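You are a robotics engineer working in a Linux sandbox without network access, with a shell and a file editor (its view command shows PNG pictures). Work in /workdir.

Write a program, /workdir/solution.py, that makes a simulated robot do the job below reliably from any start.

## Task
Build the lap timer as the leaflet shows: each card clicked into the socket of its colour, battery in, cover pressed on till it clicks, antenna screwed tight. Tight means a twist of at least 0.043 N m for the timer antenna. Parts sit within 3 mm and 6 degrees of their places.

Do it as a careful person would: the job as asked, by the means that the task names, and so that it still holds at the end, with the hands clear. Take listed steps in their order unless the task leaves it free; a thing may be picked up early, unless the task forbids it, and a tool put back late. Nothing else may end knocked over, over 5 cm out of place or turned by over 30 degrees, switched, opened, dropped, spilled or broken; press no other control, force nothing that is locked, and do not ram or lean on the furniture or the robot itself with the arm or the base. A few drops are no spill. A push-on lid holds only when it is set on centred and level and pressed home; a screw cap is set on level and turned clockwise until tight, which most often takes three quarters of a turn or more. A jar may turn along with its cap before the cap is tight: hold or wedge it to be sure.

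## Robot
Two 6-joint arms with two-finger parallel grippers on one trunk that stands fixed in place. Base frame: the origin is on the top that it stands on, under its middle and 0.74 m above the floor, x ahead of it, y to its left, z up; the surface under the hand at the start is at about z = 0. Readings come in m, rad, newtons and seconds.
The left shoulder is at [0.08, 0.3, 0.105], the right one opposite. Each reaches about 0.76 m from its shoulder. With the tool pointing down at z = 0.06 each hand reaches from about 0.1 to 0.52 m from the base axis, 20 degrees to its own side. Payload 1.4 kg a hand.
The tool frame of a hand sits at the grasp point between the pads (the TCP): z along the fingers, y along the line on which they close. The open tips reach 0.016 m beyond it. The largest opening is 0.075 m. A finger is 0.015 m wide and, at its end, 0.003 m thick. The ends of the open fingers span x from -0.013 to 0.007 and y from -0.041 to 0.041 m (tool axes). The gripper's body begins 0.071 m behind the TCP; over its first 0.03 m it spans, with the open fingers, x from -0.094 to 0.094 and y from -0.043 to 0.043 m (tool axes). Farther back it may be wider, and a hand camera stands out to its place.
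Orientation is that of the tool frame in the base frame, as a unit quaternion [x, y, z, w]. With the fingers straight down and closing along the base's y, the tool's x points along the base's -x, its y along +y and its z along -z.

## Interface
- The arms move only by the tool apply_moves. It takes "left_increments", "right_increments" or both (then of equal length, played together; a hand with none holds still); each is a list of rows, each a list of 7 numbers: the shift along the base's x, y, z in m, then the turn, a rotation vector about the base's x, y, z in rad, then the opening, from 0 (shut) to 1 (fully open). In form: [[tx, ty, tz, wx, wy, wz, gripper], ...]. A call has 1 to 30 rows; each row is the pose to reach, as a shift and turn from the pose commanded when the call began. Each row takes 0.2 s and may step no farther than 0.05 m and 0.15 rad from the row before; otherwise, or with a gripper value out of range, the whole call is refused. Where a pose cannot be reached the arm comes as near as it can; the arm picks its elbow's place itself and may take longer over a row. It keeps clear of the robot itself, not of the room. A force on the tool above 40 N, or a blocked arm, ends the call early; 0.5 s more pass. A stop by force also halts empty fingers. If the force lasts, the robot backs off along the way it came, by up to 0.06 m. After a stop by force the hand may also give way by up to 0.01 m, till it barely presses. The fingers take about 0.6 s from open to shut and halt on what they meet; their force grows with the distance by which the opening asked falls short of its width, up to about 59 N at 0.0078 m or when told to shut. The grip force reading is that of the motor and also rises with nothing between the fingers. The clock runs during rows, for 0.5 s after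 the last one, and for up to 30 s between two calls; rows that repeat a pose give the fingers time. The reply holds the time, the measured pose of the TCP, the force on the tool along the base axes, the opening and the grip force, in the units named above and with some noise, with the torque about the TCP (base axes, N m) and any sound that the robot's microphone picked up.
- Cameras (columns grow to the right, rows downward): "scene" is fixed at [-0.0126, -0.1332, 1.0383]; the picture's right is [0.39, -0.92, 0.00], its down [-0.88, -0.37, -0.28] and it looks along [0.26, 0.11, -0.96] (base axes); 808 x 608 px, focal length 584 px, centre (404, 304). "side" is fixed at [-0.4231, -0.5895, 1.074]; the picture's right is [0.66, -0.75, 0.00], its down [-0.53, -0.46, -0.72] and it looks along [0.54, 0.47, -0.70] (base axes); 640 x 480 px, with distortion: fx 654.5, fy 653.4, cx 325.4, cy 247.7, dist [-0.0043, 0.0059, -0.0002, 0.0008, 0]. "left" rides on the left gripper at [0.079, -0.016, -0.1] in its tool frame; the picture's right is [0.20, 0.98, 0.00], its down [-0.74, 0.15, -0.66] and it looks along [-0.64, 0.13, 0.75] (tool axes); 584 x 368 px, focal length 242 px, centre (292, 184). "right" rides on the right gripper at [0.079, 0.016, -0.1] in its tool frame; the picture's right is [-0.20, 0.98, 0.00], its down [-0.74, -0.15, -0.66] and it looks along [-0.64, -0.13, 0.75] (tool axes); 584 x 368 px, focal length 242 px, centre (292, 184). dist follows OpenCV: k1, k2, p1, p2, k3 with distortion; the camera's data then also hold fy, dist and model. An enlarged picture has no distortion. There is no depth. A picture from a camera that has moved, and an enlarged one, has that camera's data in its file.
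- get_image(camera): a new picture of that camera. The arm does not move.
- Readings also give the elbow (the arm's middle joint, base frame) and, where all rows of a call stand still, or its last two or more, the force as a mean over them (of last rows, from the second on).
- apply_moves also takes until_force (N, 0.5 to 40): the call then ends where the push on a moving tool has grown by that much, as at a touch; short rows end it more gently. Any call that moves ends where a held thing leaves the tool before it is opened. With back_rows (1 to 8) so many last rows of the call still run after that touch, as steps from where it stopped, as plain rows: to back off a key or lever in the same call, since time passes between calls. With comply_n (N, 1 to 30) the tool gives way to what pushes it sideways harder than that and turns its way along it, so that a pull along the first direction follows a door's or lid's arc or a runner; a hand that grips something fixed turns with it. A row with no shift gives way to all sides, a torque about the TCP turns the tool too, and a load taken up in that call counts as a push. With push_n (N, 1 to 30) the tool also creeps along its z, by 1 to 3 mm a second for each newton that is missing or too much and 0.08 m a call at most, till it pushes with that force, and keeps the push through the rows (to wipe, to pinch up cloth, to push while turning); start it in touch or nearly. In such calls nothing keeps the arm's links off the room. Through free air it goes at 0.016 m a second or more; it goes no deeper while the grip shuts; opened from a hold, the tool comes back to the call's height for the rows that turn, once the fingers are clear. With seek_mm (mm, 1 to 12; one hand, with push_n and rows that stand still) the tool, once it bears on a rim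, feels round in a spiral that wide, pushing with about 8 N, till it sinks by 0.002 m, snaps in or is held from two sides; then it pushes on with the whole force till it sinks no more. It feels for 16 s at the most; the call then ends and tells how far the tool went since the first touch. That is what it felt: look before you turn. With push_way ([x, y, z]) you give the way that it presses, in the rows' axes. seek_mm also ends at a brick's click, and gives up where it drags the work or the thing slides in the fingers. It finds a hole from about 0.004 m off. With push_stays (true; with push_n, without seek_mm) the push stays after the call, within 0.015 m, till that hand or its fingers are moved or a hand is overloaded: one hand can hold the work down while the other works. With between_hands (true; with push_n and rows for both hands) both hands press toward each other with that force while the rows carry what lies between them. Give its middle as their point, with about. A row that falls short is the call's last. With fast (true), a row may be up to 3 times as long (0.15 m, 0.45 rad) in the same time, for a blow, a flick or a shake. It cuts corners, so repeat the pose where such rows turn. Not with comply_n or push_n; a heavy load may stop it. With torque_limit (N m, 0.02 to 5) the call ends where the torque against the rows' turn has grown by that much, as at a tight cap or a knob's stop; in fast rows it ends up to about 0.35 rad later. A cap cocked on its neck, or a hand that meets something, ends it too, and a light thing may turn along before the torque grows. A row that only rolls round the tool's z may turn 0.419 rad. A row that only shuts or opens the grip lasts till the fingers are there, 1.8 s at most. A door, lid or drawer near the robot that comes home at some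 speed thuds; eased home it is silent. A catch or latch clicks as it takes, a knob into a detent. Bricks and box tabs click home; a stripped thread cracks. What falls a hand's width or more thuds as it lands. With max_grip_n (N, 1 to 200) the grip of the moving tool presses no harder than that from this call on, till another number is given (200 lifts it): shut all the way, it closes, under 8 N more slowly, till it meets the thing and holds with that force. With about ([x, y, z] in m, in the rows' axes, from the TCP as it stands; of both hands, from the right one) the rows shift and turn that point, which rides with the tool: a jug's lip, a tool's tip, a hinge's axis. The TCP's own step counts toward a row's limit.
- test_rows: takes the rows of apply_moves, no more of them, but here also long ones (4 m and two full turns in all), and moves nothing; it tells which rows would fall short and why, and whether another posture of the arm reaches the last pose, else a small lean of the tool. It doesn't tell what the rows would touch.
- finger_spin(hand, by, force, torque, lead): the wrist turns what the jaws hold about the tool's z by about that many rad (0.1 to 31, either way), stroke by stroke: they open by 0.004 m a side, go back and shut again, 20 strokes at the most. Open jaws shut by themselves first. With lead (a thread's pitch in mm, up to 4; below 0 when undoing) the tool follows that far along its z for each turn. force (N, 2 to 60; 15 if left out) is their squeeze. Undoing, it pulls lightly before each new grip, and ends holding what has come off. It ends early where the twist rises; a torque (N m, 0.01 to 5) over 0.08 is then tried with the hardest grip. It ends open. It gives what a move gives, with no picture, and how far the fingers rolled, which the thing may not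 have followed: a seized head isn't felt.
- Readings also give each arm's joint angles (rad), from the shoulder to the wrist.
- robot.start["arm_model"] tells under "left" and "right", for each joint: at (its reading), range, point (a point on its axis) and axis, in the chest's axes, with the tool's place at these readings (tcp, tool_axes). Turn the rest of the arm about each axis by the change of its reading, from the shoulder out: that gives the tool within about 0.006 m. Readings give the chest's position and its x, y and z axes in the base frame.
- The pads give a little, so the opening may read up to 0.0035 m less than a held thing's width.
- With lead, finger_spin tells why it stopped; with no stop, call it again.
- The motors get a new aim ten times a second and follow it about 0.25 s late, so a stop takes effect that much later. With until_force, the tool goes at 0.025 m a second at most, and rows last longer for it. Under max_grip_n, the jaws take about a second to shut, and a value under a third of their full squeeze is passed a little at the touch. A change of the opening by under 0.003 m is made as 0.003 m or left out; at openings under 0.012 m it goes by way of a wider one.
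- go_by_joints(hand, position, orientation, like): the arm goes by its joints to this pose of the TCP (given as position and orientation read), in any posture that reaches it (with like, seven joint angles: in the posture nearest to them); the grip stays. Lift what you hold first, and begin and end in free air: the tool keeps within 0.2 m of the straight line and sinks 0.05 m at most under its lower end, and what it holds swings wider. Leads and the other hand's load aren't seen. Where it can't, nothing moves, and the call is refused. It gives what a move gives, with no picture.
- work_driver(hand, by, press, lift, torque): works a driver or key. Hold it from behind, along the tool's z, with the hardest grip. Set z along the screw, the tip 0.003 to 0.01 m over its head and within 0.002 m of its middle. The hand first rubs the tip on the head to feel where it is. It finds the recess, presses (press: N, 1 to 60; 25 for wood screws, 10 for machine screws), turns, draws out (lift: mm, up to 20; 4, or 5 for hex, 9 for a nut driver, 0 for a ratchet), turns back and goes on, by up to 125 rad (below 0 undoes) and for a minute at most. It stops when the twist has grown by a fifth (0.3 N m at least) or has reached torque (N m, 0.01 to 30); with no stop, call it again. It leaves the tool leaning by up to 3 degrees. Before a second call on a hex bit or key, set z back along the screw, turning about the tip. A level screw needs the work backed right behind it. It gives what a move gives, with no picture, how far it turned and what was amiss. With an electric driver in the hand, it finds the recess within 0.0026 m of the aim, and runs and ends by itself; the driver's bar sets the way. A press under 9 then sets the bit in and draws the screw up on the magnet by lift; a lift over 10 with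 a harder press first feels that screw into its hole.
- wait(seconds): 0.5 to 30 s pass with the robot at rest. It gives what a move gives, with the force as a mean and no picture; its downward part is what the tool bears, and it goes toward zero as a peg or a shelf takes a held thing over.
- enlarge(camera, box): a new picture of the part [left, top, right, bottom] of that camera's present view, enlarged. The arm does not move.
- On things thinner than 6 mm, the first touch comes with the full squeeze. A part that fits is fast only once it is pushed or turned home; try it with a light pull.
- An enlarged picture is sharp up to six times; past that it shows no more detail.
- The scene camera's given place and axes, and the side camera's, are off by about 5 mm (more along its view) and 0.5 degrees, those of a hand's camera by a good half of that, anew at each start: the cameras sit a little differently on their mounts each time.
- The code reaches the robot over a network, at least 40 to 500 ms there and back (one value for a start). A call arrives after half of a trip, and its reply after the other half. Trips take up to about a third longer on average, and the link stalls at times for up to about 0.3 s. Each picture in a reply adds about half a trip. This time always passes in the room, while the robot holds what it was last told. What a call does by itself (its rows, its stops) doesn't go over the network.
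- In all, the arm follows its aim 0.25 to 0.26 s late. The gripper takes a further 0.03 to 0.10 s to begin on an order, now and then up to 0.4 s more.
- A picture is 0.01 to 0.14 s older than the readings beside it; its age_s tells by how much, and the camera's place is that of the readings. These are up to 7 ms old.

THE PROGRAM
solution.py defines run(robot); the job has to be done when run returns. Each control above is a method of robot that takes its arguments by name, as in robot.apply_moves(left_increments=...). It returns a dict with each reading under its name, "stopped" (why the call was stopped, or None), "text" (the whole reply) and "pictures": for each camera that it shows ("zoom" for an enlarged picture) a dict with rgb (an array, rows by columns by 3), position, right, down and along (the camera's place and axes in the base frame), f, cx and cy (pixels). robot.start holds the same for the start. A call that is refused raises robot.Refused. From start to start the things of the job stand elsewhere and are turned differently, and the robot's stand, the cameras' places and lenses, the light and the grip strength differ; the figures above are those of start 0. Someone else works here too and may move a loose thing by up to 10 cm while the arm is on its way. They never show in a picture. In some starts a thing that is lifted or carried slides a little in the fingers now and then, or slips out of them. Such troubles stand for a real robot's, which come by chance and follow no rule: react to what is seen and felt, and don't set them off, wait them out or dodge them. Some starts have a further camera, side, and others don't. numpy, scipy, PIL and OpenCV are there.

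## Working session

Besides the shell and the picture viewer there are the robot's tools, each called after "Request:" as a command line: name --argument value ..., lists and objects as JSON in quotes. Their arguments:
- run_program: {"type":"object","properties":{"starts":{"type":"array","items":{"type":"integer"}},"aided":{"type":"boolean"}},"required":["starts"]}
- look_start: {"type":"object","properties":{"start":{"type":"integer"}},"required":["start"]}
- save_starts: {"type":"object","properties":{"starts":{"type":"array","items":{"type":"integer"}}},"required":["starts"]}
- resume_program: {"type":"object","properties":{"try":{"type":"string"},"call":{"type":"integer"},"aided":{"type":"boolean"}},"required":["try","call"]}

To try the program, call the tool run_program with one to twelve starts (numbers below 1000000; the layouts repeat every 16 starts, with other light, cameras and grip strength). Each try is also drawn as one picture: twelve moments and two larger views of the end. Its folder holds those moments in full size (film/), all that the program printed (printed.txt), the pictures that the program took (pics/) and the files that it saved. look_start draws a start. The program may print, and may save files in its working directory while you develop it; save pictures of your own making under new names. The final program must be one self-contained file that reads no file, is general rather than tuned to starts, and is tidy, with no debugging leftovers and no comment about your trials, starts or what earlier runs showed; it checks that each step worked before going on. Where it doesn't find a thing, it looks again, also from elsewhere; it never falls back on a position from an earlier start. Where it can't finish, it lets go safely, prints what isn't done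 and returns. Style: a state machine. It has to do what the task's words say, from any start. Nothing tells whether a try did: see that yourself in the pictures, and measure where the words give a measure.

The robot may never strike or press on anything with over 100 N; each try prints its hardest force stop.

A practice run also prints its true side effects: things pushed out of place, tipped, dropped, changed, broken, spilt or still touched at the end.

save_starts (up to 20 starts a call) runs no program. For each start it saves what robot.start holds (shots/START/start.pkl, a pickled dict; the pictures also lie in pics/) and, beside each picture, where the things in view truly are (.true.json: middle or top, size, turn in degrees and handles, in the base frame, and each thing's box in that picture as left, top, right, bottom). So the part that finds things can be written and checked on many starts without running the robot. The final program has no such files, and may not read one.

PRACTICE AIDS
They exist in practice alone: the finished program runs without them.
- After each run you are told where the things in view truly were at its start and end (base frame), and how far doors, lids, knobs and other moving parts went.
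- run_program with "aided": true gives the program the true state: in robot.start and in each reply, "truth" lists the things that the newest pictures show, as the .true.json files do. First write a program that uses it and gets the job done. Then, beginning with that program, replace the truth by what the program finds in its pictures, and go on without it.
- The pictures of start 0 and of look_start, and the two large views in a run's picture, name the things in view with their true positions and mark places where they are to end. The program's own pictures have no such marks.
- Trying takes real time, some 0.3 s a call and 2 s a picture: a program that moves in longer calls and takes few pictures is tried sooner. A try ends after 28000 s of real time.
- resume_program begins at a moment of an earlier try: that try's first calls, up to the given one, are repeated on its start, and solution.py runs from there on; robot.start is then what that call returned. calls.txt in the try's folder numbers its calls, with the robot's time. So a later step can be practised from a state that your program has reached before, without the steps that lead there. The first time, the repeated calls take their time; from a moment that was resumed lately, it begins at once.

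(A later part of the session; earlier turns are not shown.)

View /workdir/pics/m0.png

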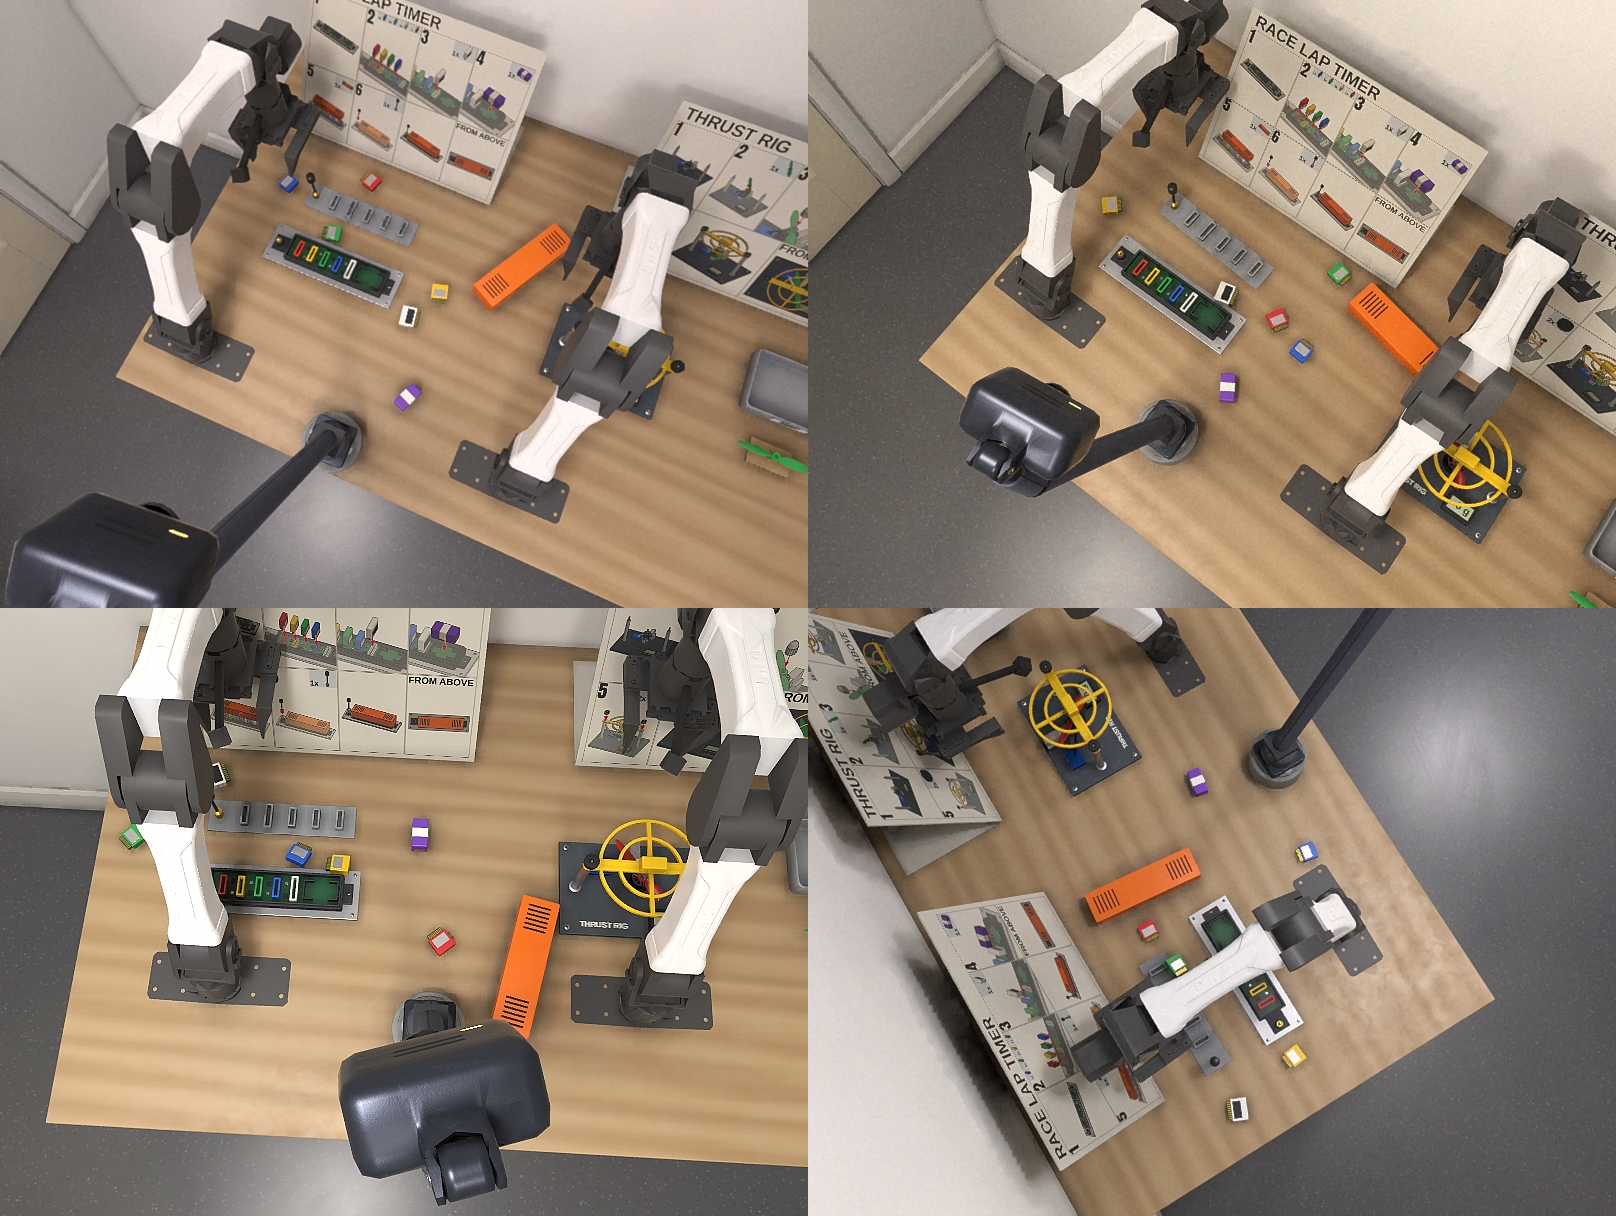

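View /workdir/pics/m1.png

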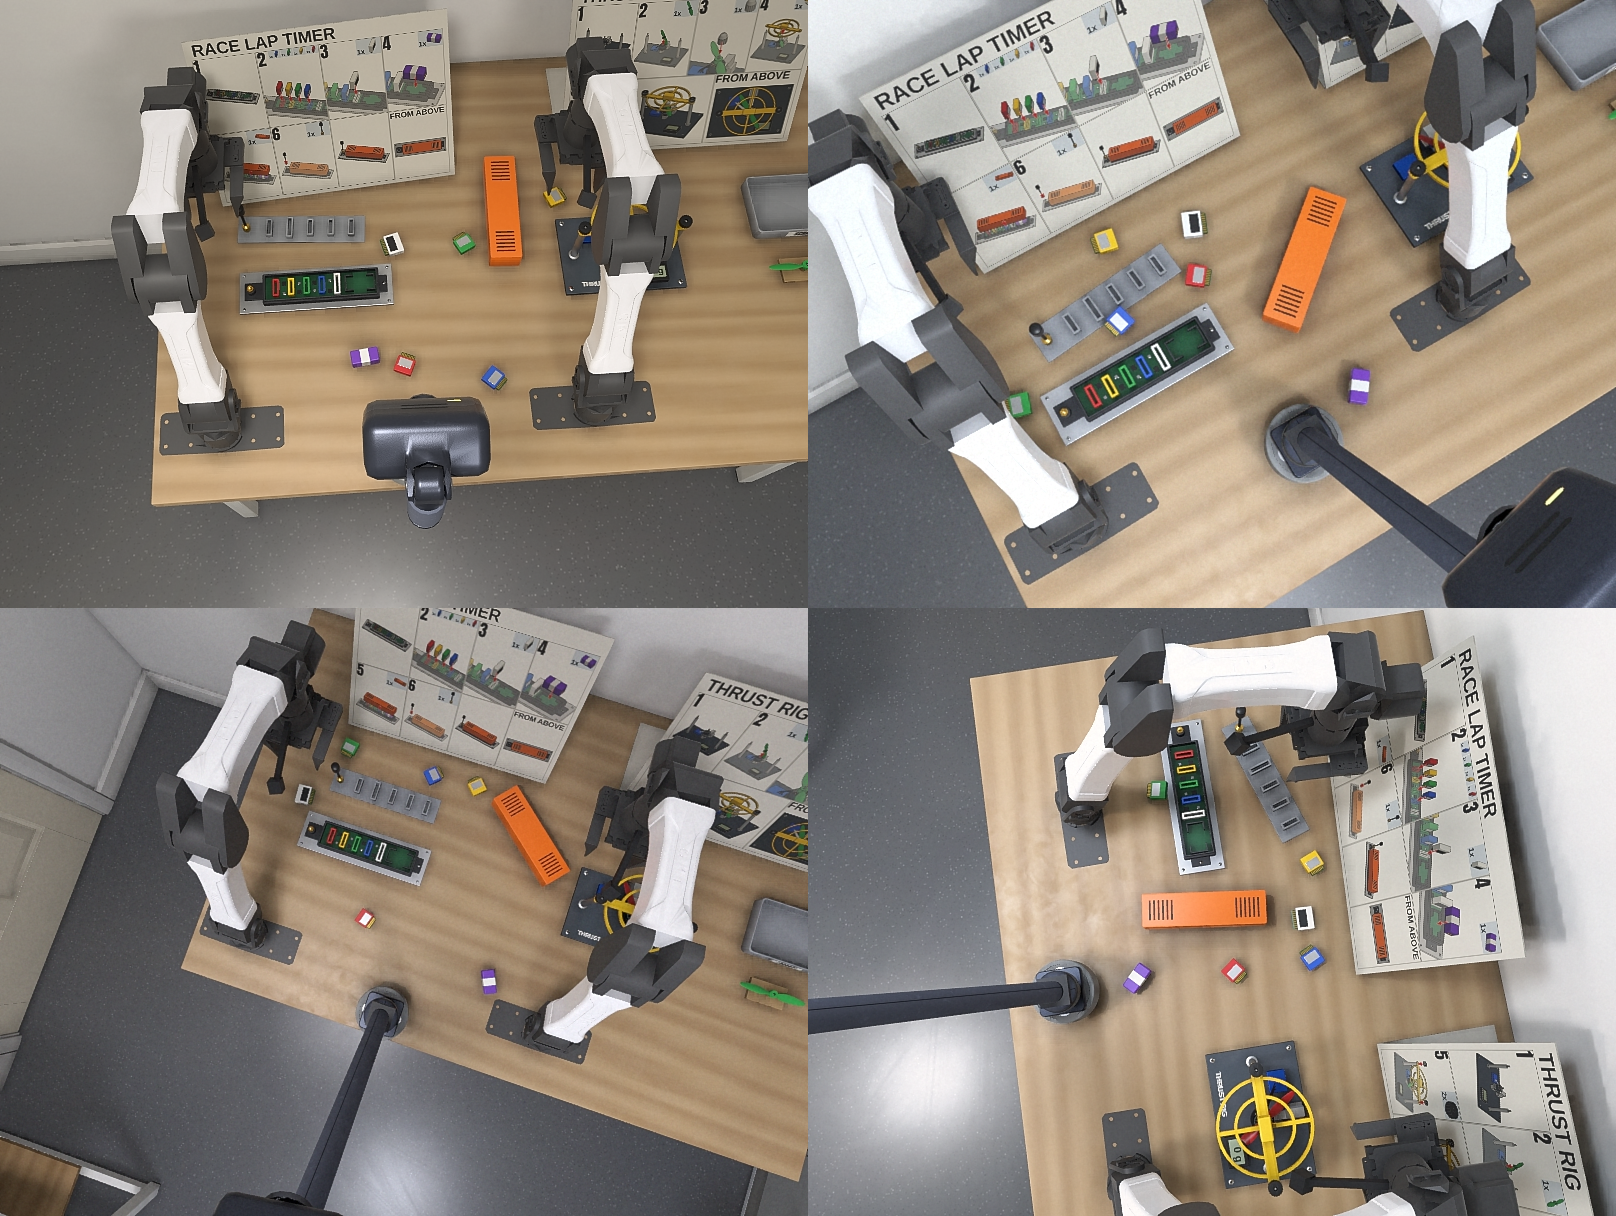

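View /workdir/pics/m2.png

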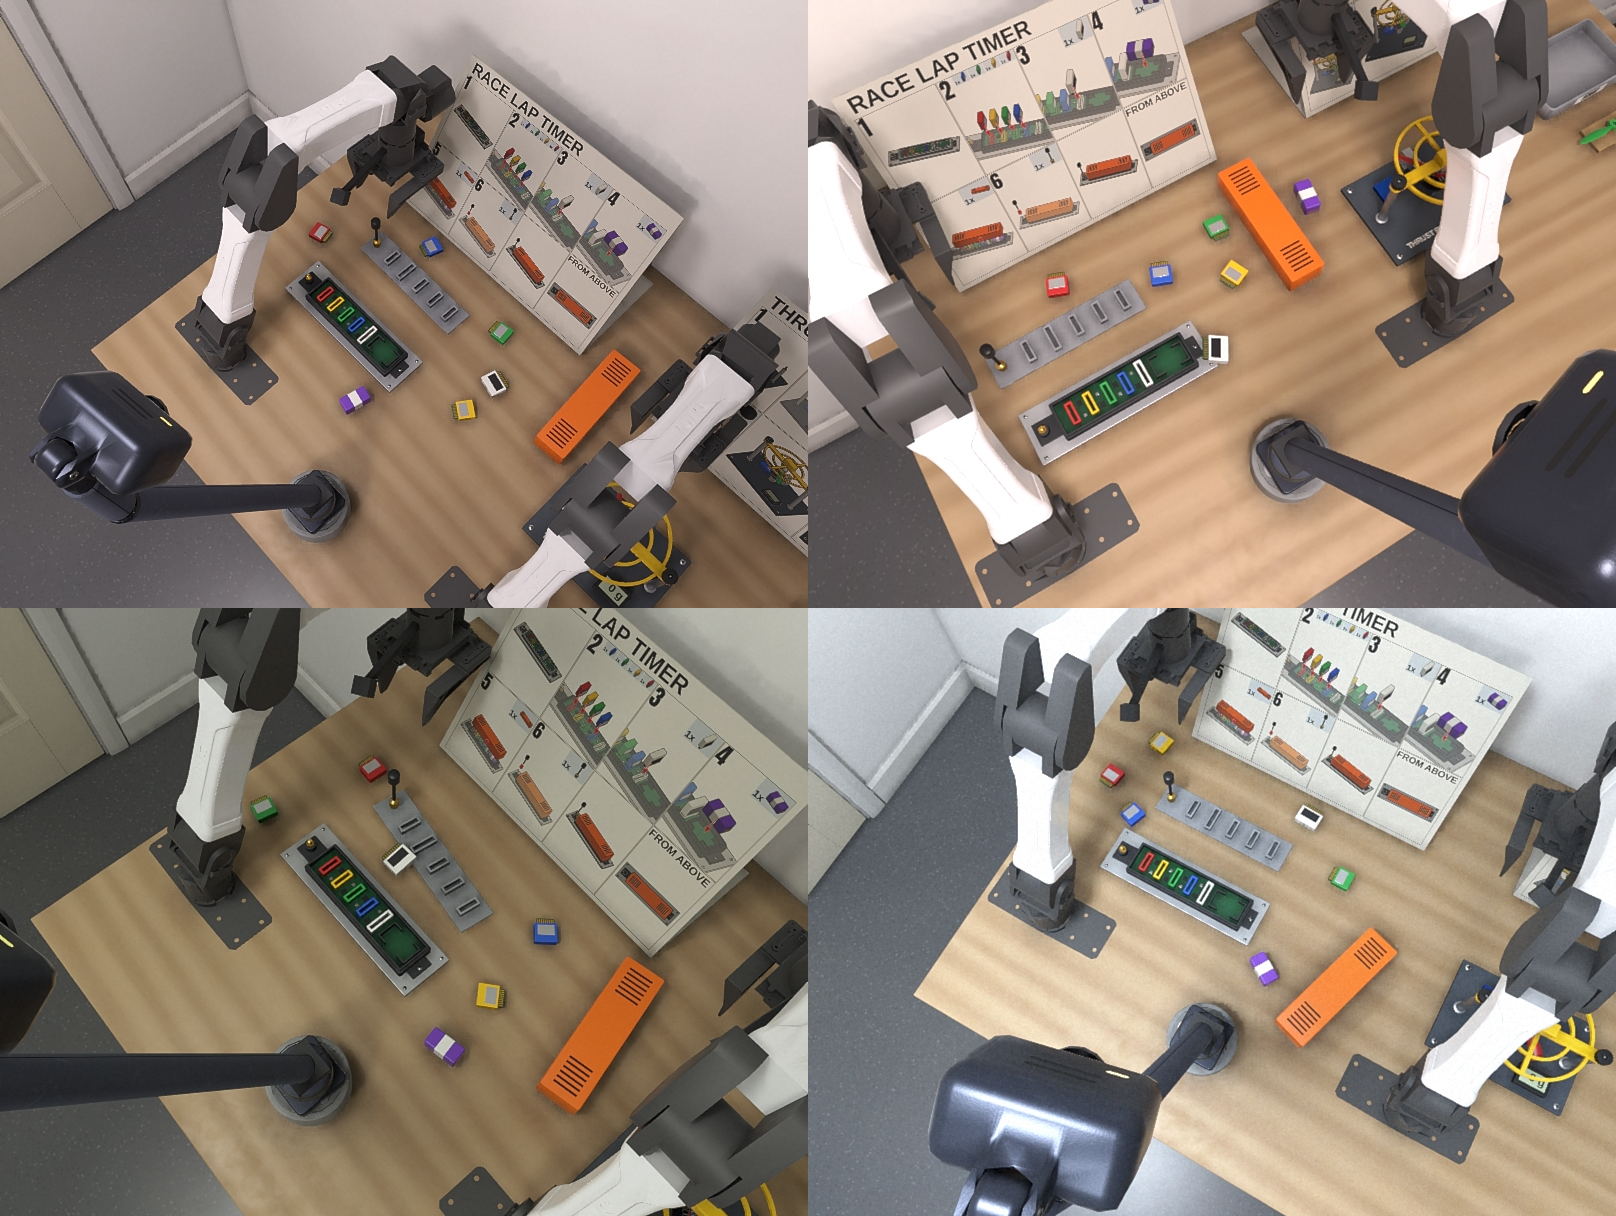

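View /workdir/pics/m3.png

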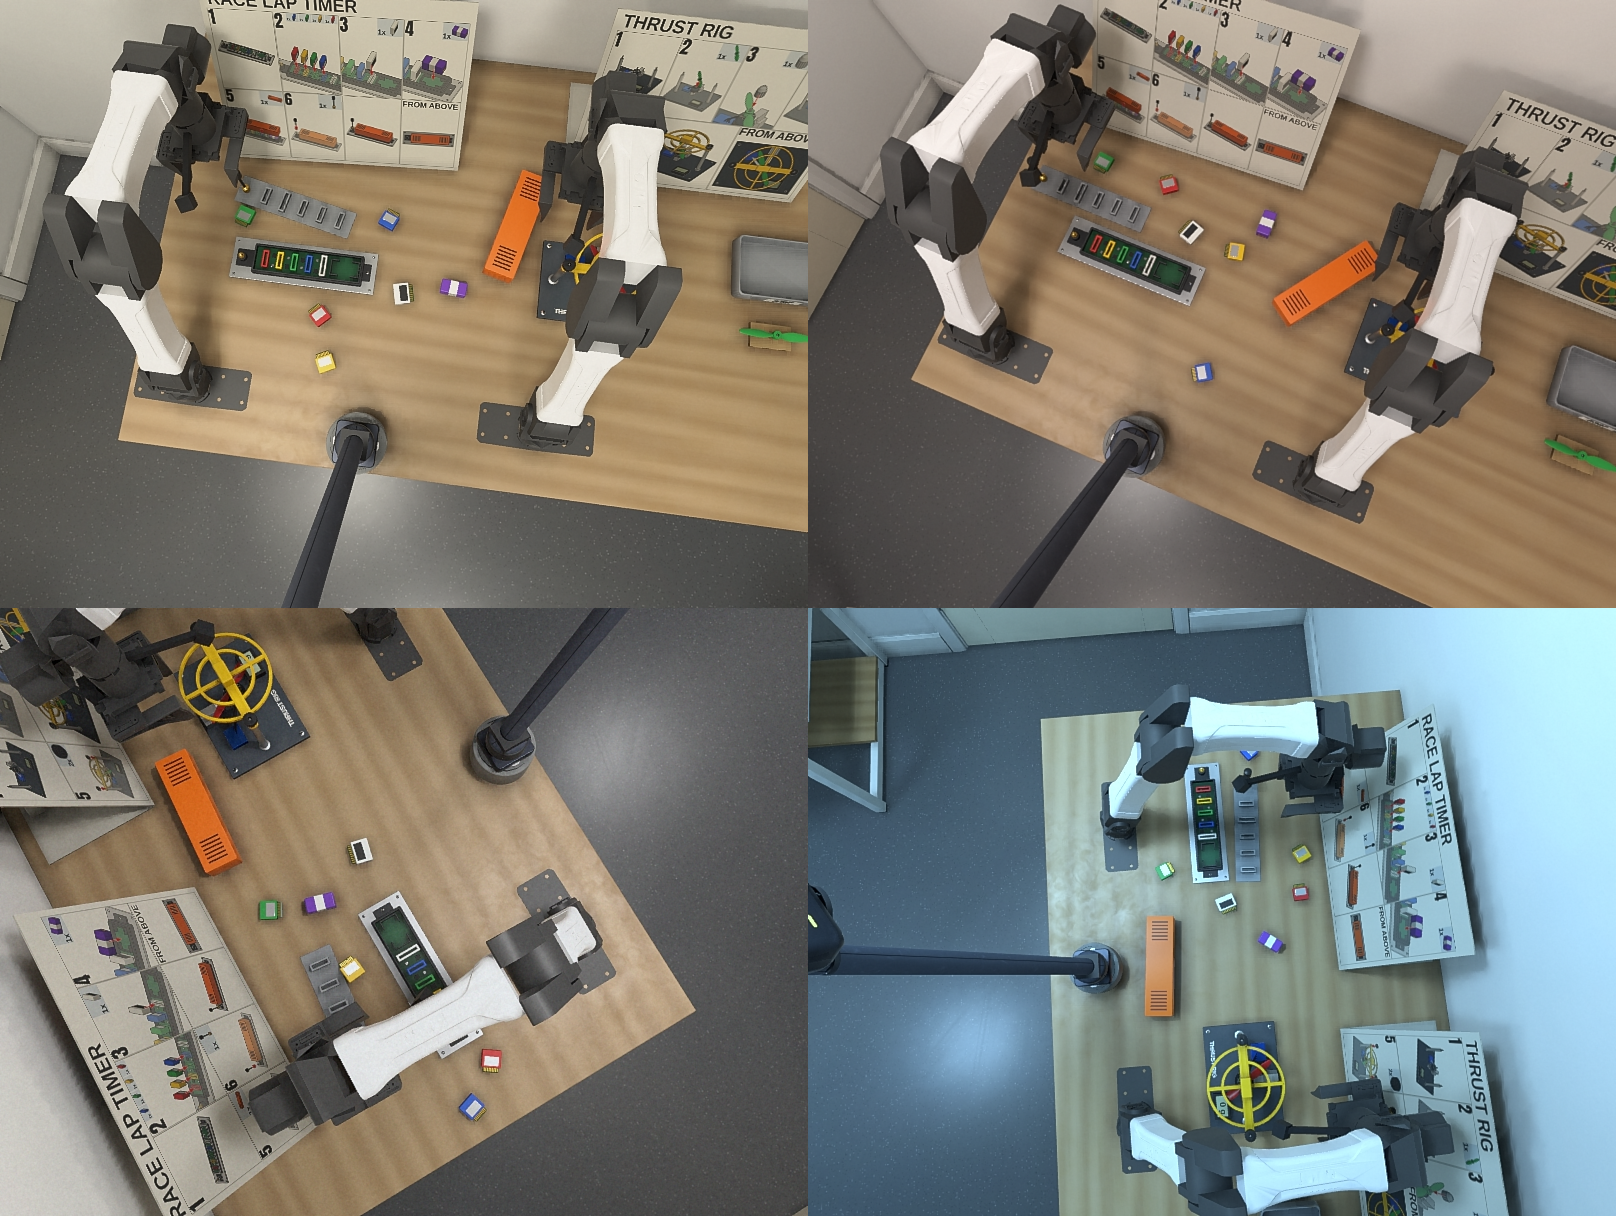

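```bash
cd /workdir; python3 -c "
import json,glob,pickle
for i in range(16):
    seen={}
    for f in glob.glob(f'shots/{i}/pics/*.true.json'):
        for t in json.load(open(f))['things']:
            seen[t['name']]=t
    d=pickle.load(open(f'shots/{i}/start.pkl','rb'))
    print('==',i,list(d['pictures']),d['pictures']['scene']['position'],d['pictures']['scene']['f'],d['pictures']['left']['f'],d['pictures']['right']['f'],d['left_position'],d['right_position'],d['chest position'])
    for n in sorted(seen):
        t=seen[n]
        if any(k in n for k in ['card','timer']) and 'leaflet' not in n: print('   ',n[:14].ljust(14),t['centre'],t['yaw'],t['tilt'],t['foot_top_z'],{k:v for k,v in t.items() if k not in('name','centre','yaw','tilt','foot_top_z','box','size')} or '')
"
```

```text
== 0 ['scene', 'right', 'left', 'side'] [-0.0126 -0.1332  1.0383] 583.9 241.6 241.6 [0.3958, 0.2957, 0.1152] [0.397, -0.2954, 0.1206] [0.0002, -0.0001, 0.1052]
    blue receiver  [0.416, 0.297, 0.006] -104.0 90 [0.0, 0.011] 
    card holder    [0.412, 0.136, 0.007] -90.0 0 [0.0, 0.013] 
    green receiver [0.352, 0.17, 0.006] -78.0 90 [0.0, 0.011] 
    red receiver c [0.483, 0.148, 0.006] 73.0 90 [0.0, 0.011] 
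    timer antenna  [0.412, 0.232, 0.045] -90.0 0 [0.004, 0.086] 
    timer battery  [0.121, -0.086, 0.011] -23.0 0 [0.0, 0.022] 
    timer cover    [0.426, -0.189, 0.019] 151.0 0 [0.0, 0.037] 
    white controll [0.258, -0.033, 0.006] -81.0 90 [0.0, 0.011] 
    yellow receive [0.321, -0.065, 0.006] -164.0 90 [0.0, 0.011] 
== 1 ['scene', 'right', 'left', 'side'] [-0.1258 -0.1836  1.3392] 835.2 241.6 241.6 [0.3956, 0.2954, 0.1148] [0.3977, -0.296, 0.1205] [0.0001, 0.0001, 0.105]
    blue receiver  [0.244, -0.094, 0.006] 176.0 90 [0.0, 0.011] 
    card holder    [0.319, 0.139, 0.007] -94.0 0 [0.0, 0.013] 
    green receiver [0.392, -0.07, 0.006] 77.0 90 [0.0, 0.011] 
    red receiver c [0.261, -0.032, 0.006] -121.0 90 [0.0, 0.011] 
    timer antenna  [0.325, 0.235, 0.045] -94.0 0 [0.004, 0.086] 
    timer battery  [0.118, -0.034, 0.011] -147.0 0 [0.0, 0.022] 
    timer cover    [0.355, -0.215, 0.019] 78.0 0 [0.0, 0.037] 
    white controll [0.247, 0.063, 0.009] 0.0 87 [0.0, 0.019] 
    yellow receive [0.261, 0.324, 0.006] -47.0 90 [0.0, 0.011] 
== 2 ['scene', 'right', 'left', 'side'] [-0.1513  0.0287  1.0558] 749.3 241.6 241.6 [0.3978, 0.2959, 0.1168] [0.3967, -0.2956, 0.1223] [-0.0, 0.0003, 0.105]
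    blue receiver  [0.255, 0.203, 0.008] -22.0 77 [-0.002, 0.017] 
    card holder    [0.312, 0.236, 0.007] -90.0 0 [0.0, 0.013] 
    green receiver [0.268, 0.457, 0.006] -44.0 90 [0.0, 0.011] 
    red receiver c [0.132, -0.012, 0.006] 40.0 90 [0.0, 0.011] 
    timer antenna  [0.312, 0.332, 0.045] -90.0 0 [0.004, 0.086] 
    timer battery  [0.294, 0.026, 0.011] 1.0 0 [0.0, 0.022] 
    timer cover    [0.097, -0.131, 0.019] -13.0 0 [0.0, 0.037] 
    white controll [0.377, 0.343, 0.006] -65.0 90 [0.0, 0.011] 
    yellow receive [0.24, 0.145, 0.01] 0.0 89 [0.0, 0.02] 
== 3 ['scene', 'right', 'left', 'side'] [0.3612 0.37   1.4511] 835.2 241.6 241.6 [0.396, 0.2962, 0.1149] [0.3968, -0.2961, 0.1208] [0.0, -0.0001, 0.1049]
    blue receiver  [0.044, 0.17, 0.006] 171.0 90 [0.0, 0.011] 
    card holder    [0.374, 0.301, 0.007] -89.0 0 [0.0, 0.013] 
    green receiver [0.344, 0.224, 0.012] 3.0 90 [0.0, 0.023] 
    red receiver c [0.354, 0.147, 0.006] 87.0 90 [0.0, 0.011] 
    timer antenna  [0.372, 0.397, 0.045] -89.0 0 [0.004, 0.086] 
    timer battery  [0.143, -0.039, 0.011] 80.0 0 [0.0, 0.022] 
    timer cover    [0.322, 0.076, 0.019] -6.0 0 [0.0, 0.037] 
    white controll [0.381, 0.486, 0.006] 156.0 90 [0.0, 0.011] 
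    yellow receive [0.254, 0.461, 0.006] 6.0 90 [0.0, 0.011] 
== 4 ['scene', 'right', 'left', 'side'] [-0.2582  0.0317  1.3142] 835.2 241.6 241.6 [0.3953, 0.2963, 0.1173] [0.3972, -0.2957, 0.1203] [0.0, -0.0001, 0.1049]
    blue receiver  [0.114, -0.147, 0.006] 47.0 90 [0.0, 0.011] 
    card holder    [0.411, 0.164, 0.007] -94.0 0 [0.0, 0.013] 
    green receiver [0.364, -0.118, 0.006] -153.0 90 [0.0, 0.011] 
    red receiver c [0.15, -0.002, 0.006] -23.0 90 [0.0, 0.011] 
    timer antenna  [0.417, 0.259, 0.045] -94.0 0 [0.004, 0.086] 
    timer battery  [0.164, 0.064, 0.011] 97.0 0 [0.0, 0.022] 
    timer cover    [0.415, -0.19, 0.019] -3.0 0 [0.0, 0.037] 
    white controll [0.368, 0.007, 0.006] 105.0 90 [0.0, 0.011] 
    yellow receive [0.442, -0.291, 0.006] -69.0 90 [0.0, 0.011] 
== 5 ['scene', 'right', 'left', 'side'] [-0.009   0.1333  1.0512] 776.9 241.6 241.6 [0.3986, 0.2962, 0.1146] [0.3976, -0.2957, 0.1203] [-0.0001, 0.0002, 0.105]
    blue receiver  [0.269, 0.13, 0.008] -174.0 88 [0.0, 0.016] 
    card holder    [0.306, 0.131, 0.007] -84.0 0 [0.0, 0.013] 
    green receiver [0.238, 0.303, 0.006] -106.0 90 [0.0, 0.011] 
    red receiver c [0.271, 0.001, 0.006] -128.0 90 [0.0, 0.011] 
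    timer antenna  [0.296, 0.227, 0.045] -84.0 0 [0.004, 0.086] 
    timer battery  [0.026, -0.106, 0.011] -39.0 0 [0.0, 0.022] 
    timer cover    [0.214, -0.136, 0.019] 129.0 0 [0.0, 0.037] 
    white controll [0.341, -0.033, 0.006] 67.0 90 [0.0, 0.011] 
    yellow receive [0.383, 0.092, 0.006] 80.0 90 [0.0, 0.011] 
== 6 ['scene', 'right', 'left', 'side'] [ 0.1185 -0.0146  1.053 ] 529.0 241.6 241.6 [0.3955, 0.2959, 0.1144] [0.3969, -0.2965, 0.1204] [-0.0001, 0.0001, 0.1051]
    blue receiver  [0.481, 0.055, 0.006] 134.0 90 [0.0, 0.011] 
    card holder    [0.412, 0.136, 0.007] -90.0 0 [0.0, 0.013] 
    green receiver [0.48, 0.236, 0.006] -8.0 90 [0.0, 0.011] 
    red receiver c [0.16, 0.091, 0.006] -106.0 90 [0.0, 0.011] 
    timer antenna  [0.412, 0.232, 0.045] -90.0 0 [0.004, 0.086] 
    timer battery  [0.121, -0.177, 0.011] 25.0 0 [0.0, 0.022] 
    timer cover    [0.418, -0.165, 0.019] -131.0 0 [0.0, 0.037] 
    white controll [0.36, 0.289, 0.006] -86.0 90 [0.0, 0.011] 
    yellow receive [0.488, -0.033, 0.006] 43.0 90 [0.0, 0.011] 
== 7 ['scene', 'right', 'left', 'side'] [ 0.2393 -0.0342  1.0514] 640.1 241.6 241.6 [0.3973, 0.2963, 0.1277] [0.399, -0.2963, 0.127] [-0.0, -0.0001, 0.105]
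    blue receiver  [0.398, -0.007, 0.006] -65.0 90 [0.0, 0.011] 
    card holder    [0.374, 0.301, 0.007] -72.0 0 [0.0, 0.013] 
    green receiver [0.191, 0.308, 0.008] 169.0 75 [-0.002, 0.018] 
    red receiver c [0.271, -0.011, 0.006] -53.0 90 [0.0, 0.011] 
    timer antenna  [0.344, 0.393, 0.045] -72.0 0 [0.004, 0.086] 
    timer battery  [0.114, 0.003, 0.011] 45.0 0 [0.0, 0.022] 
    timer cover    [0.238, 0.095, 0.019] -7.0 0 [0.0, 0.037] 
    white controll [0.394, 0.057, 0.006] 178.0 90 [0.0, 0.011] 
    yellow receive [0.427, 0.144, 0.006] -67.0 90 [0.0, 0.011] 
== 8 ['scene', 'right', 'left', 'side'] [-0.0889 -0.2971  1.2951] 835.2 241.6 241.6 [0.3971, 0.2957, 0.1158] [0.3972, -0.296, 0.1215] [0.0001, 0.0, 0.1049]
    blue receiver  [0.442, 0.205, 0.006] -18.0 90 [0.0, 0.011] 
    card holder    [0.377, 0.179, 0.007] -91.0 0 [0.0, 0.013] 
    green receiver [0.413, 0.009, 0.006] -85.0 90 [0.0, 0.011] 
    red receiver c [0.323, 0.359, 0.006] -75.0 90 [0.0, 0.011] 
    timer antenna  [0.379, 0.275, 0.045] -91.0 0 [0.004, 0.086] 
    timer battery  [0.156, 0.087, 0.011] 167.0 0 [0.0, 0.022] 
    timer cover    [0.414, -0.177, 0.019] -177.0 0 [0.0, 0.037] 
    white controll [0.342, -0.047, 0.006] -16.0 90 [0.0, 0.011] 
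    yellow receive [0.271, -0.044, 0.006] 145.0 90 [0.0, 0.011] 
== 9 ['scene', 'right', 'left', 'side'] [-0.0649  0.161   0.943 ] 722.0 241.6 241.6 [0.3973, 0.296, 0.1234] [0.3995, -0.2963, 0.128] [0.0001, 0.0001, 0.105]
    blue receiver  [0.315, 0.011, 0.006] 159.0 90 [0.0, 0.011] 
    card holder    [0.305, 0.165, 0.007] -89.0 0 [0.0, 0.013] 
    green receiver [0.334, -0.093, 0.006] -4.0 90 [0.0, 0.011] 
    red receiver c [0.374, 0.144, 0.006] -20.0 90 [0.0, 0.011] 
    timer antenna  [0.303, 0.261, 0.045] -89.0 0 [0.004, 0.086] 
    timer battery  [0.309, -0.232, 0.011] 170.0 0 [0.0, 0.022] 
    timer cover    [0.298, -0.158, 0.019] 0.0 0 [0.0, 0.037] 
    white controll [0.178, 0.004, 0.01] -90.0 100 [0.0, 0.021] 
    yellow receive [0.259, -0.075, 0.006] 114.0 90 [0.0, 0.011] 
== 10 ['scene', 'right', 'left', 'side'] [-0.0394 -0.2118  0.9763] 797.6 241.6 241.6 [0.3968, 0.2957, 0.115] [0.3977, -0.2962, 0.1207] [-0.0, 0.0001, 0.1051]
    blue receiver  [0.355, -0.041, 0.006] -133.0 90 [0.0, 0.011] 
    card holder    [0.312, 0.136, 0.007] -98.0 0 [0.0, 0.013] 
    green receiver [0.183, 0.344, 0.006] -102.0 90 [0.0, 0.011] 
    red receiver c [0.339, 0.298, 0.006] 87.0 90 [0.0, 0.011] 
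    timer antenna  [0.325, 0.231, 0.045] -98.0 0 [0.004, 0.086] 
    timer battery  [0.152, -0.071, 0.011] 101.0 0 [0.0, 0.022] 
    timer cover    [0.306, -0.184, 0.019] 12.0 0 [0.0, 0.037] 
    white controll [0.275, 0.163, 0.008] 172.0 89 [0.0, 0.016] 
    yellow receive [0.24, -0.061, 0.006] -49.0 90 [0.0, 0.011] 
== 11 ['scene', 'right', 'left', 'side'] [-0.0829 -0.0612  1.0162] 688.6 241.6 241.6 [0.396, 0.2961, 0.1105] [0.3983, -0.2971, 0.1274] [0.0002, 0.0, 0.1052]
    blue receiver  [0.259, 0.275, 0.006] -109.0 90 [0.0, 0.011] 
    card holder    [0.312, 0.136, 0.007] -90.0 0 [0.0, 0.013] 
    green receiver [0.323, -0.066, 0.006] -90.0 90 [0.0, 0.011] 
    red receiver c [0.299, 0.337, 0.006] 173.0 90 [0.0, 0.011] 
    timer antenna  [0.312, 0.232, 0.045] -90.0 0 [0.004, 0.086] 
    timer battery  [0.136, -0.029, 0.011] -123.0 0 [0.0, 0.022] 
    timer cover    [0.161, -0.133, 0.019] -18.0 0 [0.0, 0.037] 
    white controll [0.393, 0.023, 0.006] -3.0 90 [0.0, 0.011] 
    yellow receive [0.391, 0.299, 0.006] 81.0 90 [0.0, 0.011] 
== 12 ['scene', 'right', 'left', 'side'] [ 0.0566 -0.0669  1.0223] 586.0 241.6 241.6 [0.3966, 0.2955, 0.1154] [0.3975, -0.2958, 0.1204] [0.0, -0.0001, 0.1051]
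    blue receiver  [0.401, -0.001, 0.006] 158.0 90 [0.0, 0.011] 
    card holder    [0.404, 0.175, 0.007] -102.0 0 [0.0, 0.013] 
    green receiver [0.372, 0.264, 0.006] -17.0 90 [0.0, 0.011] 
    red receiver c [0.209, 0.1, 0.006] 45.0 90 [0.0, 0.011] 
    timer antenna  [0.424, 0.269, 0.045] -102.0 0 [0.004, 0.086] 
    timer battery  [0.286, -0.131, 0.011] 85.0 0 [0.0, 0.022] 
    timer cover    [0.412, -0.23, 0.019] 165.0 0 [0.0, 0.037] 
    white controll [0.266, -0.044, 0.006] -77.0 90 [0.0, 0.011] 
    yellow receive [0.128, 0.077, 0.006] 27.0 90 [0.0, 0.011] 
== 13 ['scene', 'right', 'left', 'side'] [ 0.0942 -0.0989  1.009 ] 575.1 241.6 241.6 [0.3953, 0.2965, 0.1099] [0.3981, -0.2977, 0.1214] [-0.0001, 0.0, 0.105]
    blue receiver  [0.156, -0.055, 0.006] -57.0 90 [0.0, 0.011] 
    card holder    [0.375, 0.26, 0.007] -90.0 0 [0.0, 0.013] 
    green receiver [0.445, 0.267, 0.006] -5.0 90 [0.0, 0.011] 
    red receiver c [0.455, 0.138, 0.006] 38.0 90 [0.0, 0.011] 
    timer antenna  [0.375, 0.356, 0.045] -90.0 0 [0.004, 0.086] 
    timer battery  [0.45, -0.06, 0.011] -178.0 0 [0.0, 0.022] 
    timer cover    [0.386, -0.2, 0.019] -35.0 0 [0.0, 0.037] 
    white controll [0.385, 0.063, 0.006] 71.0 90 [0.0, 0.011] 
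    yellow receive [0.381, -0.025, 0.006] 103.0 90 [0.0, 0.011] 
== 14 ['scene', 'right', 'left', 'side'] [0.3321 0.2491 1.0452] 657.6 241.6 241.6 [0.3969, 0.2959, 0.1158] [0.3984, -0.2958, 0.1207] [0.0001, 0.0001, 0.1052]
    blue receiver  [0.328, 0.459, 0.006] -73.0 90 [0.0, 0.011] 
    card holder    [0.432, 0.237, 0.007] -96.0 0 [0.0, 0.013] 
    green receiver [0.447, 0.035, 0.006] -28.0 90 [0.0, 0.011] 
    red receiver c [0.268, 0.412, 0.006] 55.0 90 [0.0, 0.011] 
    timer antenna  [0.442, 0.332, 0.045] -96.0 0 [0.004, 0.086] 
    timer battery  [0.374, 0.066, 0.011] 164.0 0 [0.0, 0.022] 
    timer cover    [0.47, -0.157, 0.019] -94.0 0 [0.0, 0.037] 
    white controll [0.28, 0.025, 0.006] -13.0 90 [0.0, 0.011] 
    yellow receive [0.384, 0.18, 0.008] -174.0 90 [0.0, 0.015] 
== 15 ['scene', 'right', 'left', 'side'] [ 0.2345 -0.0643  1.0793] 526.2 241.6 241.6 [0.3955, 0.2958, 0.1157] [0.3974, -0.2959, 0.1207] [0.0, 0.0001, 0.105]
    blue receiver  [0.353, 0.442, 0.006] -144.0 90 [0.0, 0.011] 
    card holder    [0.33, 0.266, 0.007] -94.0 0 [0.0, 0.013] 
    green receiver [0.151, 0.193, 0.006] -155.0 90 [0.0, 0.011] 
    red receiver c [0.428, 0.123, 0.006] 94.0 90 [0.0, 0.011] 
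    timer antenna  [0.336, 0.362, 0.045] -94.0 0 [0.004, 0.086] 
    timer battery  [0.354, 0.024, 0.011] -36.0 0 [0.0, 0.022] 
    timer cover    [0.128, -0.006, 0.019] 85.0 0 [0.0, 0.037] 
    white controll [0.273, 0.11, 0.006] -72.0 90 [0.0, 0.011] 
    yellow receive [0.438, 0.206, 0.006] 116.0 90 [0.0, 0.011] 
```

```bash
cd /workdir; cat > solution.py <<'EOF'
import numpy as np, cv2
def proj(p, x):
    d=np.array(x)-p['position']; z=d@p['along']
    return np.array([p['cx']+p['f']*(d@p['right'])/z, p['cy']+p['f']*(d@p['down'])/z])
def run(robot):
    s=robot.start
    print(s.get('truth'))
    p=s['pictures']['scene']
    def zoom(x,r):
        u=proj(p,x)
        b=[int(max(0,u[0]-r*4/3)),int(max(0,u[1]-r)),int(min(808,u[0]+r*4/3)),int(min(608,u[1]+r))]
        z=robot.enlarge(camera='scene',box=b)
        print(b,z['text'][:300],{k:(v if k!='rgb' else v.shape) for k,v in z['pictures']['zoom'].items()})
    for y in (0.28,0.17,0.07,-0.03):
        zoom([0.64,y,0.18],45)
        zoom([0.58,y,0.07],45)
    zoom([0.28,0.2,0.0],50)
    zoom([0.28,0.07,0.0],50)
    zoom([0.41,0.17,0.0],50)
EOF
```

```text
(no output)
```

Request:
run_program --starts '[1]' --aided true

```text
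start 1: the program ran to its end; ended at 2 s after 11 calls; force stops 0; side effects: none; picture: runs/002_start1/film.png
truly, at the start (base frame, m): timer battery middle [0.118, -0.034, 0.011], turned -147.0 degrees; red receiver card middle [0.261, -0.032, 0.006], turned -121.0 degrees; yellow receiver card middle [0.261, 0.324, 0.006], turned -47.0 degrees; green receiver card middle [0.392, -0.07, 0.006], turned 77.0 degrees; blue receiver card middle [0.244, -0.094, 0.006], turned 176.0 degrees; white controller card middle [0.247, 0.063, 0.009], turned 0.0 degrees; timer cover middle [0.355, -0.215, 0.019], turned 78.0 degrees; timer antenna middle [0.325, 0.235, 0.045], turned -94.0 degrees; black thumb nut middle [0.225, -0.306, 0.11], turned -90.0 degrees; propeller guard middle [0.225, -0.388, 0.111], turned -90.0 degrees; broken red propeller middle [0.234, -0.382, 0.071], turned -145.0 degrees; card holder middle [0.319, 0.139, 0.007], turned -94.0 degrees; black thumb nut middle [0.225, -0.47, 0.11], turned -90.0 degrees; thrust rig leaflet middle [0.524, -0.52, 0.133], turned -90.0 degrees; lap timer leaflet middle [0.524, 0.05, 0.133], turned -90.0 degrees; scrap tray middle [0.29, -0.71, 0.015], turned -90.0 degrees
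truly, at the end (base frame, m): timer battery middle [0.118, -0.034, 0.011], turned -147.0 degrees; red receiver card middle [0.261, -0.032, 0.006], turned -121.0 degrees; yellow receiver card middle [0.261, 0.324, 0.006], turned -47.0 degrees; green receiver card middle [0.392, -0.07, 0.006], turned 77.0 degrees; blue receiver card middle [0.244, -0.094, 0.006], turned 176.0 degrees; white controller card middle [0.247, 0.063, 0.009], turned 0.0 degrees; timer cover middle [0.355, -0.215, 0.019], turned 78.0 degrees; timer antenna middle [0.325, 0.235, 0.045], turned -94.0 degrees; black thumb nut middle [0.225, -0.306, 0.11], turned -90.0 degrees; propeller guard middle [0.225, -0.388, 0.111], turned -90.0 degrees; broken red propeller middle [0.234, -0.382, 0.071], turned -145.0 degrees; card holder middle [0.319, 0.139, 0.007], turned -94.0 degrees; black thumb nut middle [0.225, -0.47, 0.11], turned -90.0 degrees; thrust rig leaflet middle [0.524, -0.52, 0.133], turned -90.0 degrees; lap timer leaflet middle [0.524, 0.05, 0.133], turned -90.0 degrees; scrap tray middle [0.29, -0.71, 0.015], turned -90.0 degrees
array([ 0.5941, -0.8044,  0.    ]), 'down': array([-0.7664, -0.5661, -0.3037]), 'along': array([ 0.2443,  0.1804, -0.9528]), 'f': 5623.9, 'cx': -114.5, 'cy': 1691.1, 'age_s': 0.089, 'rgb': (608, 808, 3)}
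[500, 22, 620, 112] 6.73 times; it has an f, cx and cy of its own {'position': array([-0.1258, -0.1836,  1.3392]), 'right': array([ 0.5941, -0.8044,  0.    ]), 'down': array([-0.7664, -0.5661, -0.3037]), 'along': array([ 0.2443,  0.1804, -0.9528]), 'f': 5623.9, 'cx': -646.4, 'cy': 1899.8, 'age_s': 0.076, 'rgb': (608, 808, 3)}
[469, 84, 589, 174] 6.73 times; it has an f, cx and cy of its own {'position': array([-0.1258, -0.1836,  1.3392]), 'right': array([ 0.5941, -0.8044,  0.    ]), 'down': array([-0.7664, -0.5661, -0.3037]), 'along': array([ 0.2443,  0.1804, -0.9528]), 'f': 5623.9, 'cx': -437.7, 'cy': 1482.3, 'age_s': 0.077, 'rgb': (608, 808, 3)}
[553, 55, 673, 145] 6.73 times; it has an f, cx and cy of its own {'position': array([-0.1258, -0.1836,  1.3392]), 'right': array([ 0.5941, -0.8044,  0.    ]), 'down': array([-0.7664, -0.5661, -0.3037]), 'along': array([ 0.2443,  0.1804, -0.9528]), 'f': 5623.9, 'cx': -1003.3, 'cy': 1677.6, 'age_s': 0.097, 'rgb': (608, 808, 3)}
[519, 115, 639, 205] 6.73 times; it has an f, cx and cy of its own {'position': array([-0.1258, -0.1836,  1.3392]), 'right': array([ 0.5941, -0.8044,  0.    ]), 'down': array([-0.7664, -0.5661, -0.3037]), 'along': array([ 0.2443,  0.1804, -0.9528]), 'f': 5623.9, 'cx': -774.3, 'cy': 1273.6, 'age_s': 0.094, 'rgb': (608, 808, 3)}
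[298, 183, 431, 283] 6.08 times; it has an f, cx and cy of its own {'position': array([-0.1258, -0.1836,  1.3392]), 'right': array([ 0.5941, -0.8044,  0.    ]), 'down': array([-0.7664, -0.5661, -0.3037]), 'along': array([ 0.2443,  0.1804, -0.9528]), 'f': 5074.2, 'cx': 644.0, 'cy': 735.3, 'age_s': 0.072, 'rgb': (608, 808, 3)}
[359, 225, 492, 325] 6.08 times; it has an f, cx and cy of its own {'position': array([-0.1258, -0.1836,  1.3392]), 'right': array([ 0.5941, -0.8044,  0.    ]), 'down': array([-0.7664, -0.5661, -0.3037]), 'along': array([ 0.2443,  0.1804, -0.9528]), 'f': 5074.2, 'cx': 273.4, 'cy': 480.2, 'age_s': 0.079, 'rgb': (608, 808, 3)}
[356, 138, 489, 238] 6.08 times; it has an f, cx and cy of its own {'position': array([-0.1258, -0.1836,  1.3392]), 'right': array([ 0.5941, -0.8044,  0.    ]), 'down': array([-0.7664, -0.5661, -0.3037]), 'along': array([ 0.2443,  0.1804, -0.9528]), 'f': 5074.2, 'cx': 291.6, 'cy': 1008.7, 'age_s': 0.079, 'rgb': (608, 808, 3)}
```

```bash
cd /workdir; ls runs/002_start1 runs/002_start1/*/; cat runs/002_start1/calls.txt; head -c 1500 runs/002_start1/printed.txt; python3 -c "
import cv2,numpy as np,glob
f=sorted(glob.glob('runs/002_start1/pics/*zoom.png'))
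print(f)
ims=[cv2.resize(cv2.imread(i),(808,608)) for i in f]
cv2.imwrite('pics/a.png',np.vstack([np.hstack([ims[0],ims[2]]),np.hstack([ims[4],ims[6]])]))
cv2.imwrite('pics/b.png',np.vstack([np.hstack([ims[1],ims[3]]),np.hstack([ims[5],ims[7]])]))
cv2.imwrite('pics/c.png',np.vstack([np.hstack([ims[8],ims[9]]),np.hstack([ims[10],ims[10]*0])]))
"
```

```text
runs/002_start1:
calls.txt
film
film.png
pics
printed.txt
solution.py

runs/002_start1/film/:
00_0s.png
01_0s.png
02_0s.png
03_0s.png
04_0s.png
05_0s.png
06_2s.png
07_2s.png
08_2s.png
09_2s.png
10_2s.png
11_2s.png

runs/002_start1/pics/:
000_left.json
000_left.png
000_right.json
000_right.png
000_scene.json
000_scene.png
000_side.json
000_side.png
001_zoom.json
001_zoom.png
002_zoom.json
002_zoom.png
003_zoom.json
003_zoom.png
004_zoom.json
004_zoom.png
005_zoom.json
005_zoom.png
006_zoom.json
006_zoom.png
007_zoom.json
007_zoom.png
008_zoom.json
008_zoom.png
009_zoom.json
009_zoom.png
010_zoom.json
010_zoom.png
011_zoom.json
011_zoom.png
1 0.1 s enlarge
2 0.4 s enlarge
3 0.6 s enlarge
4 0.8 s enlarge
5 1.0 s enlarge
6 1.2 s enlarge
7 1.4 s enlarge
8 1.7 s enlarge
9 1.9 s enlarge
10 2.1 s enlarge
11 2.3 s enlarge
[{'name': 'timer battery', 'centre': [0.118, -0.034, 0.011], 'size': [0.046, 0.024, 0.022], 'yaw': -147.0, 'tilt': 0, 'foot_top_z': [0.0, 0.022]}, {'name': 'red receiver card', 'centre': [0.261, -0.032, 0.006], 'size': [0.011, 0.03, 0.034], 'yaw': -121.0, 'tilt': 90, 'foot_top_z': [0.0, 0.011]}, {'name': 'yellow receiver card', 'centre': [0.261, 0.324, 0.006], 'size': [0.011, 0.03, 0.034], 'yaw': -47.0, 'tilt': 90, 'foot_top_z': [0.0, 0.011]}, {'name': 'green receiver card', 'centre': [0.392, -0.07, 0.006], 'size': [0.011, 0.03, 0.034], 'yaw': 77.0, 'tilt': 90, 'foot_top_z': [0.0, 0.011]}, {'name': 'blue receiver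 card', 'centre': [0.244, -0.094, 0.006], 'size': [0.011, 0.03, 0.034], 'yaw': 176.0, 'tilt': 90, 'foot_top_z': [0.0, 0.011]}, {'name': 'white controller card', 'centre': [0.247, 0.063, 0.009], 'size': [0.011, 0.037, 0.034], 'yaw': 0.0, 'tilt': 87, 'foot_top_z': [0.0, 0.019]}, {'name': 'timer cover', 'centre': [0.355, -0.215, 0.019], 'size': [0.198, 0.054, 0.037], 'yaw': 78.0, 'tilt': 0, 'foot_top_z': [0.0, 0.037]}, {'name': 'timer antenna', 'centre': [0.325, 0.235, 0.045], 'size': [0.017, 0.016, 0.082], 'yaw': -94.0, 'tilt': 0, 'foot_top_z': [0.004, 0.086]}, {'name': 'black thumb nut', 'centre': [0.225, -0.306, 0.11], 'size': [0.021, 0.02, 0.012], 'yaw': -90.0, 'tilt': 0, 'foot_top_z': [0.104, 0.116]}, {'name': 'propeller guard', 'centre': [0.225, -0.388, 0.111], 'size': [0.182, 0.137, 0.022], 'yaw': -90.0, 'tilt': 0, 'foot_top_z': [0.1, 0.122]}, {'name': 'broken red['runs/002_start1/pics/001_zoom.png', 'runs/002_start1/pics/002_zoom.png', 'runs/002_start1/pics/003_zoom.png', 'runs/002_start1/pics/004_zoom.png', 'runs/002_start1/pics/005_zoom.png', 'runs/002_start1/pics/006_zoom.png', 'runs/002_start1/pics/007_zoom.png', 'runs/002_start1/pics/008_zoom.png', 'runs/002_start1/pics/009_zoom.png', 'runs/002_start1/pics/010_zoom.png', 'runs/002_start1/pics/011_zoom.png']
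```

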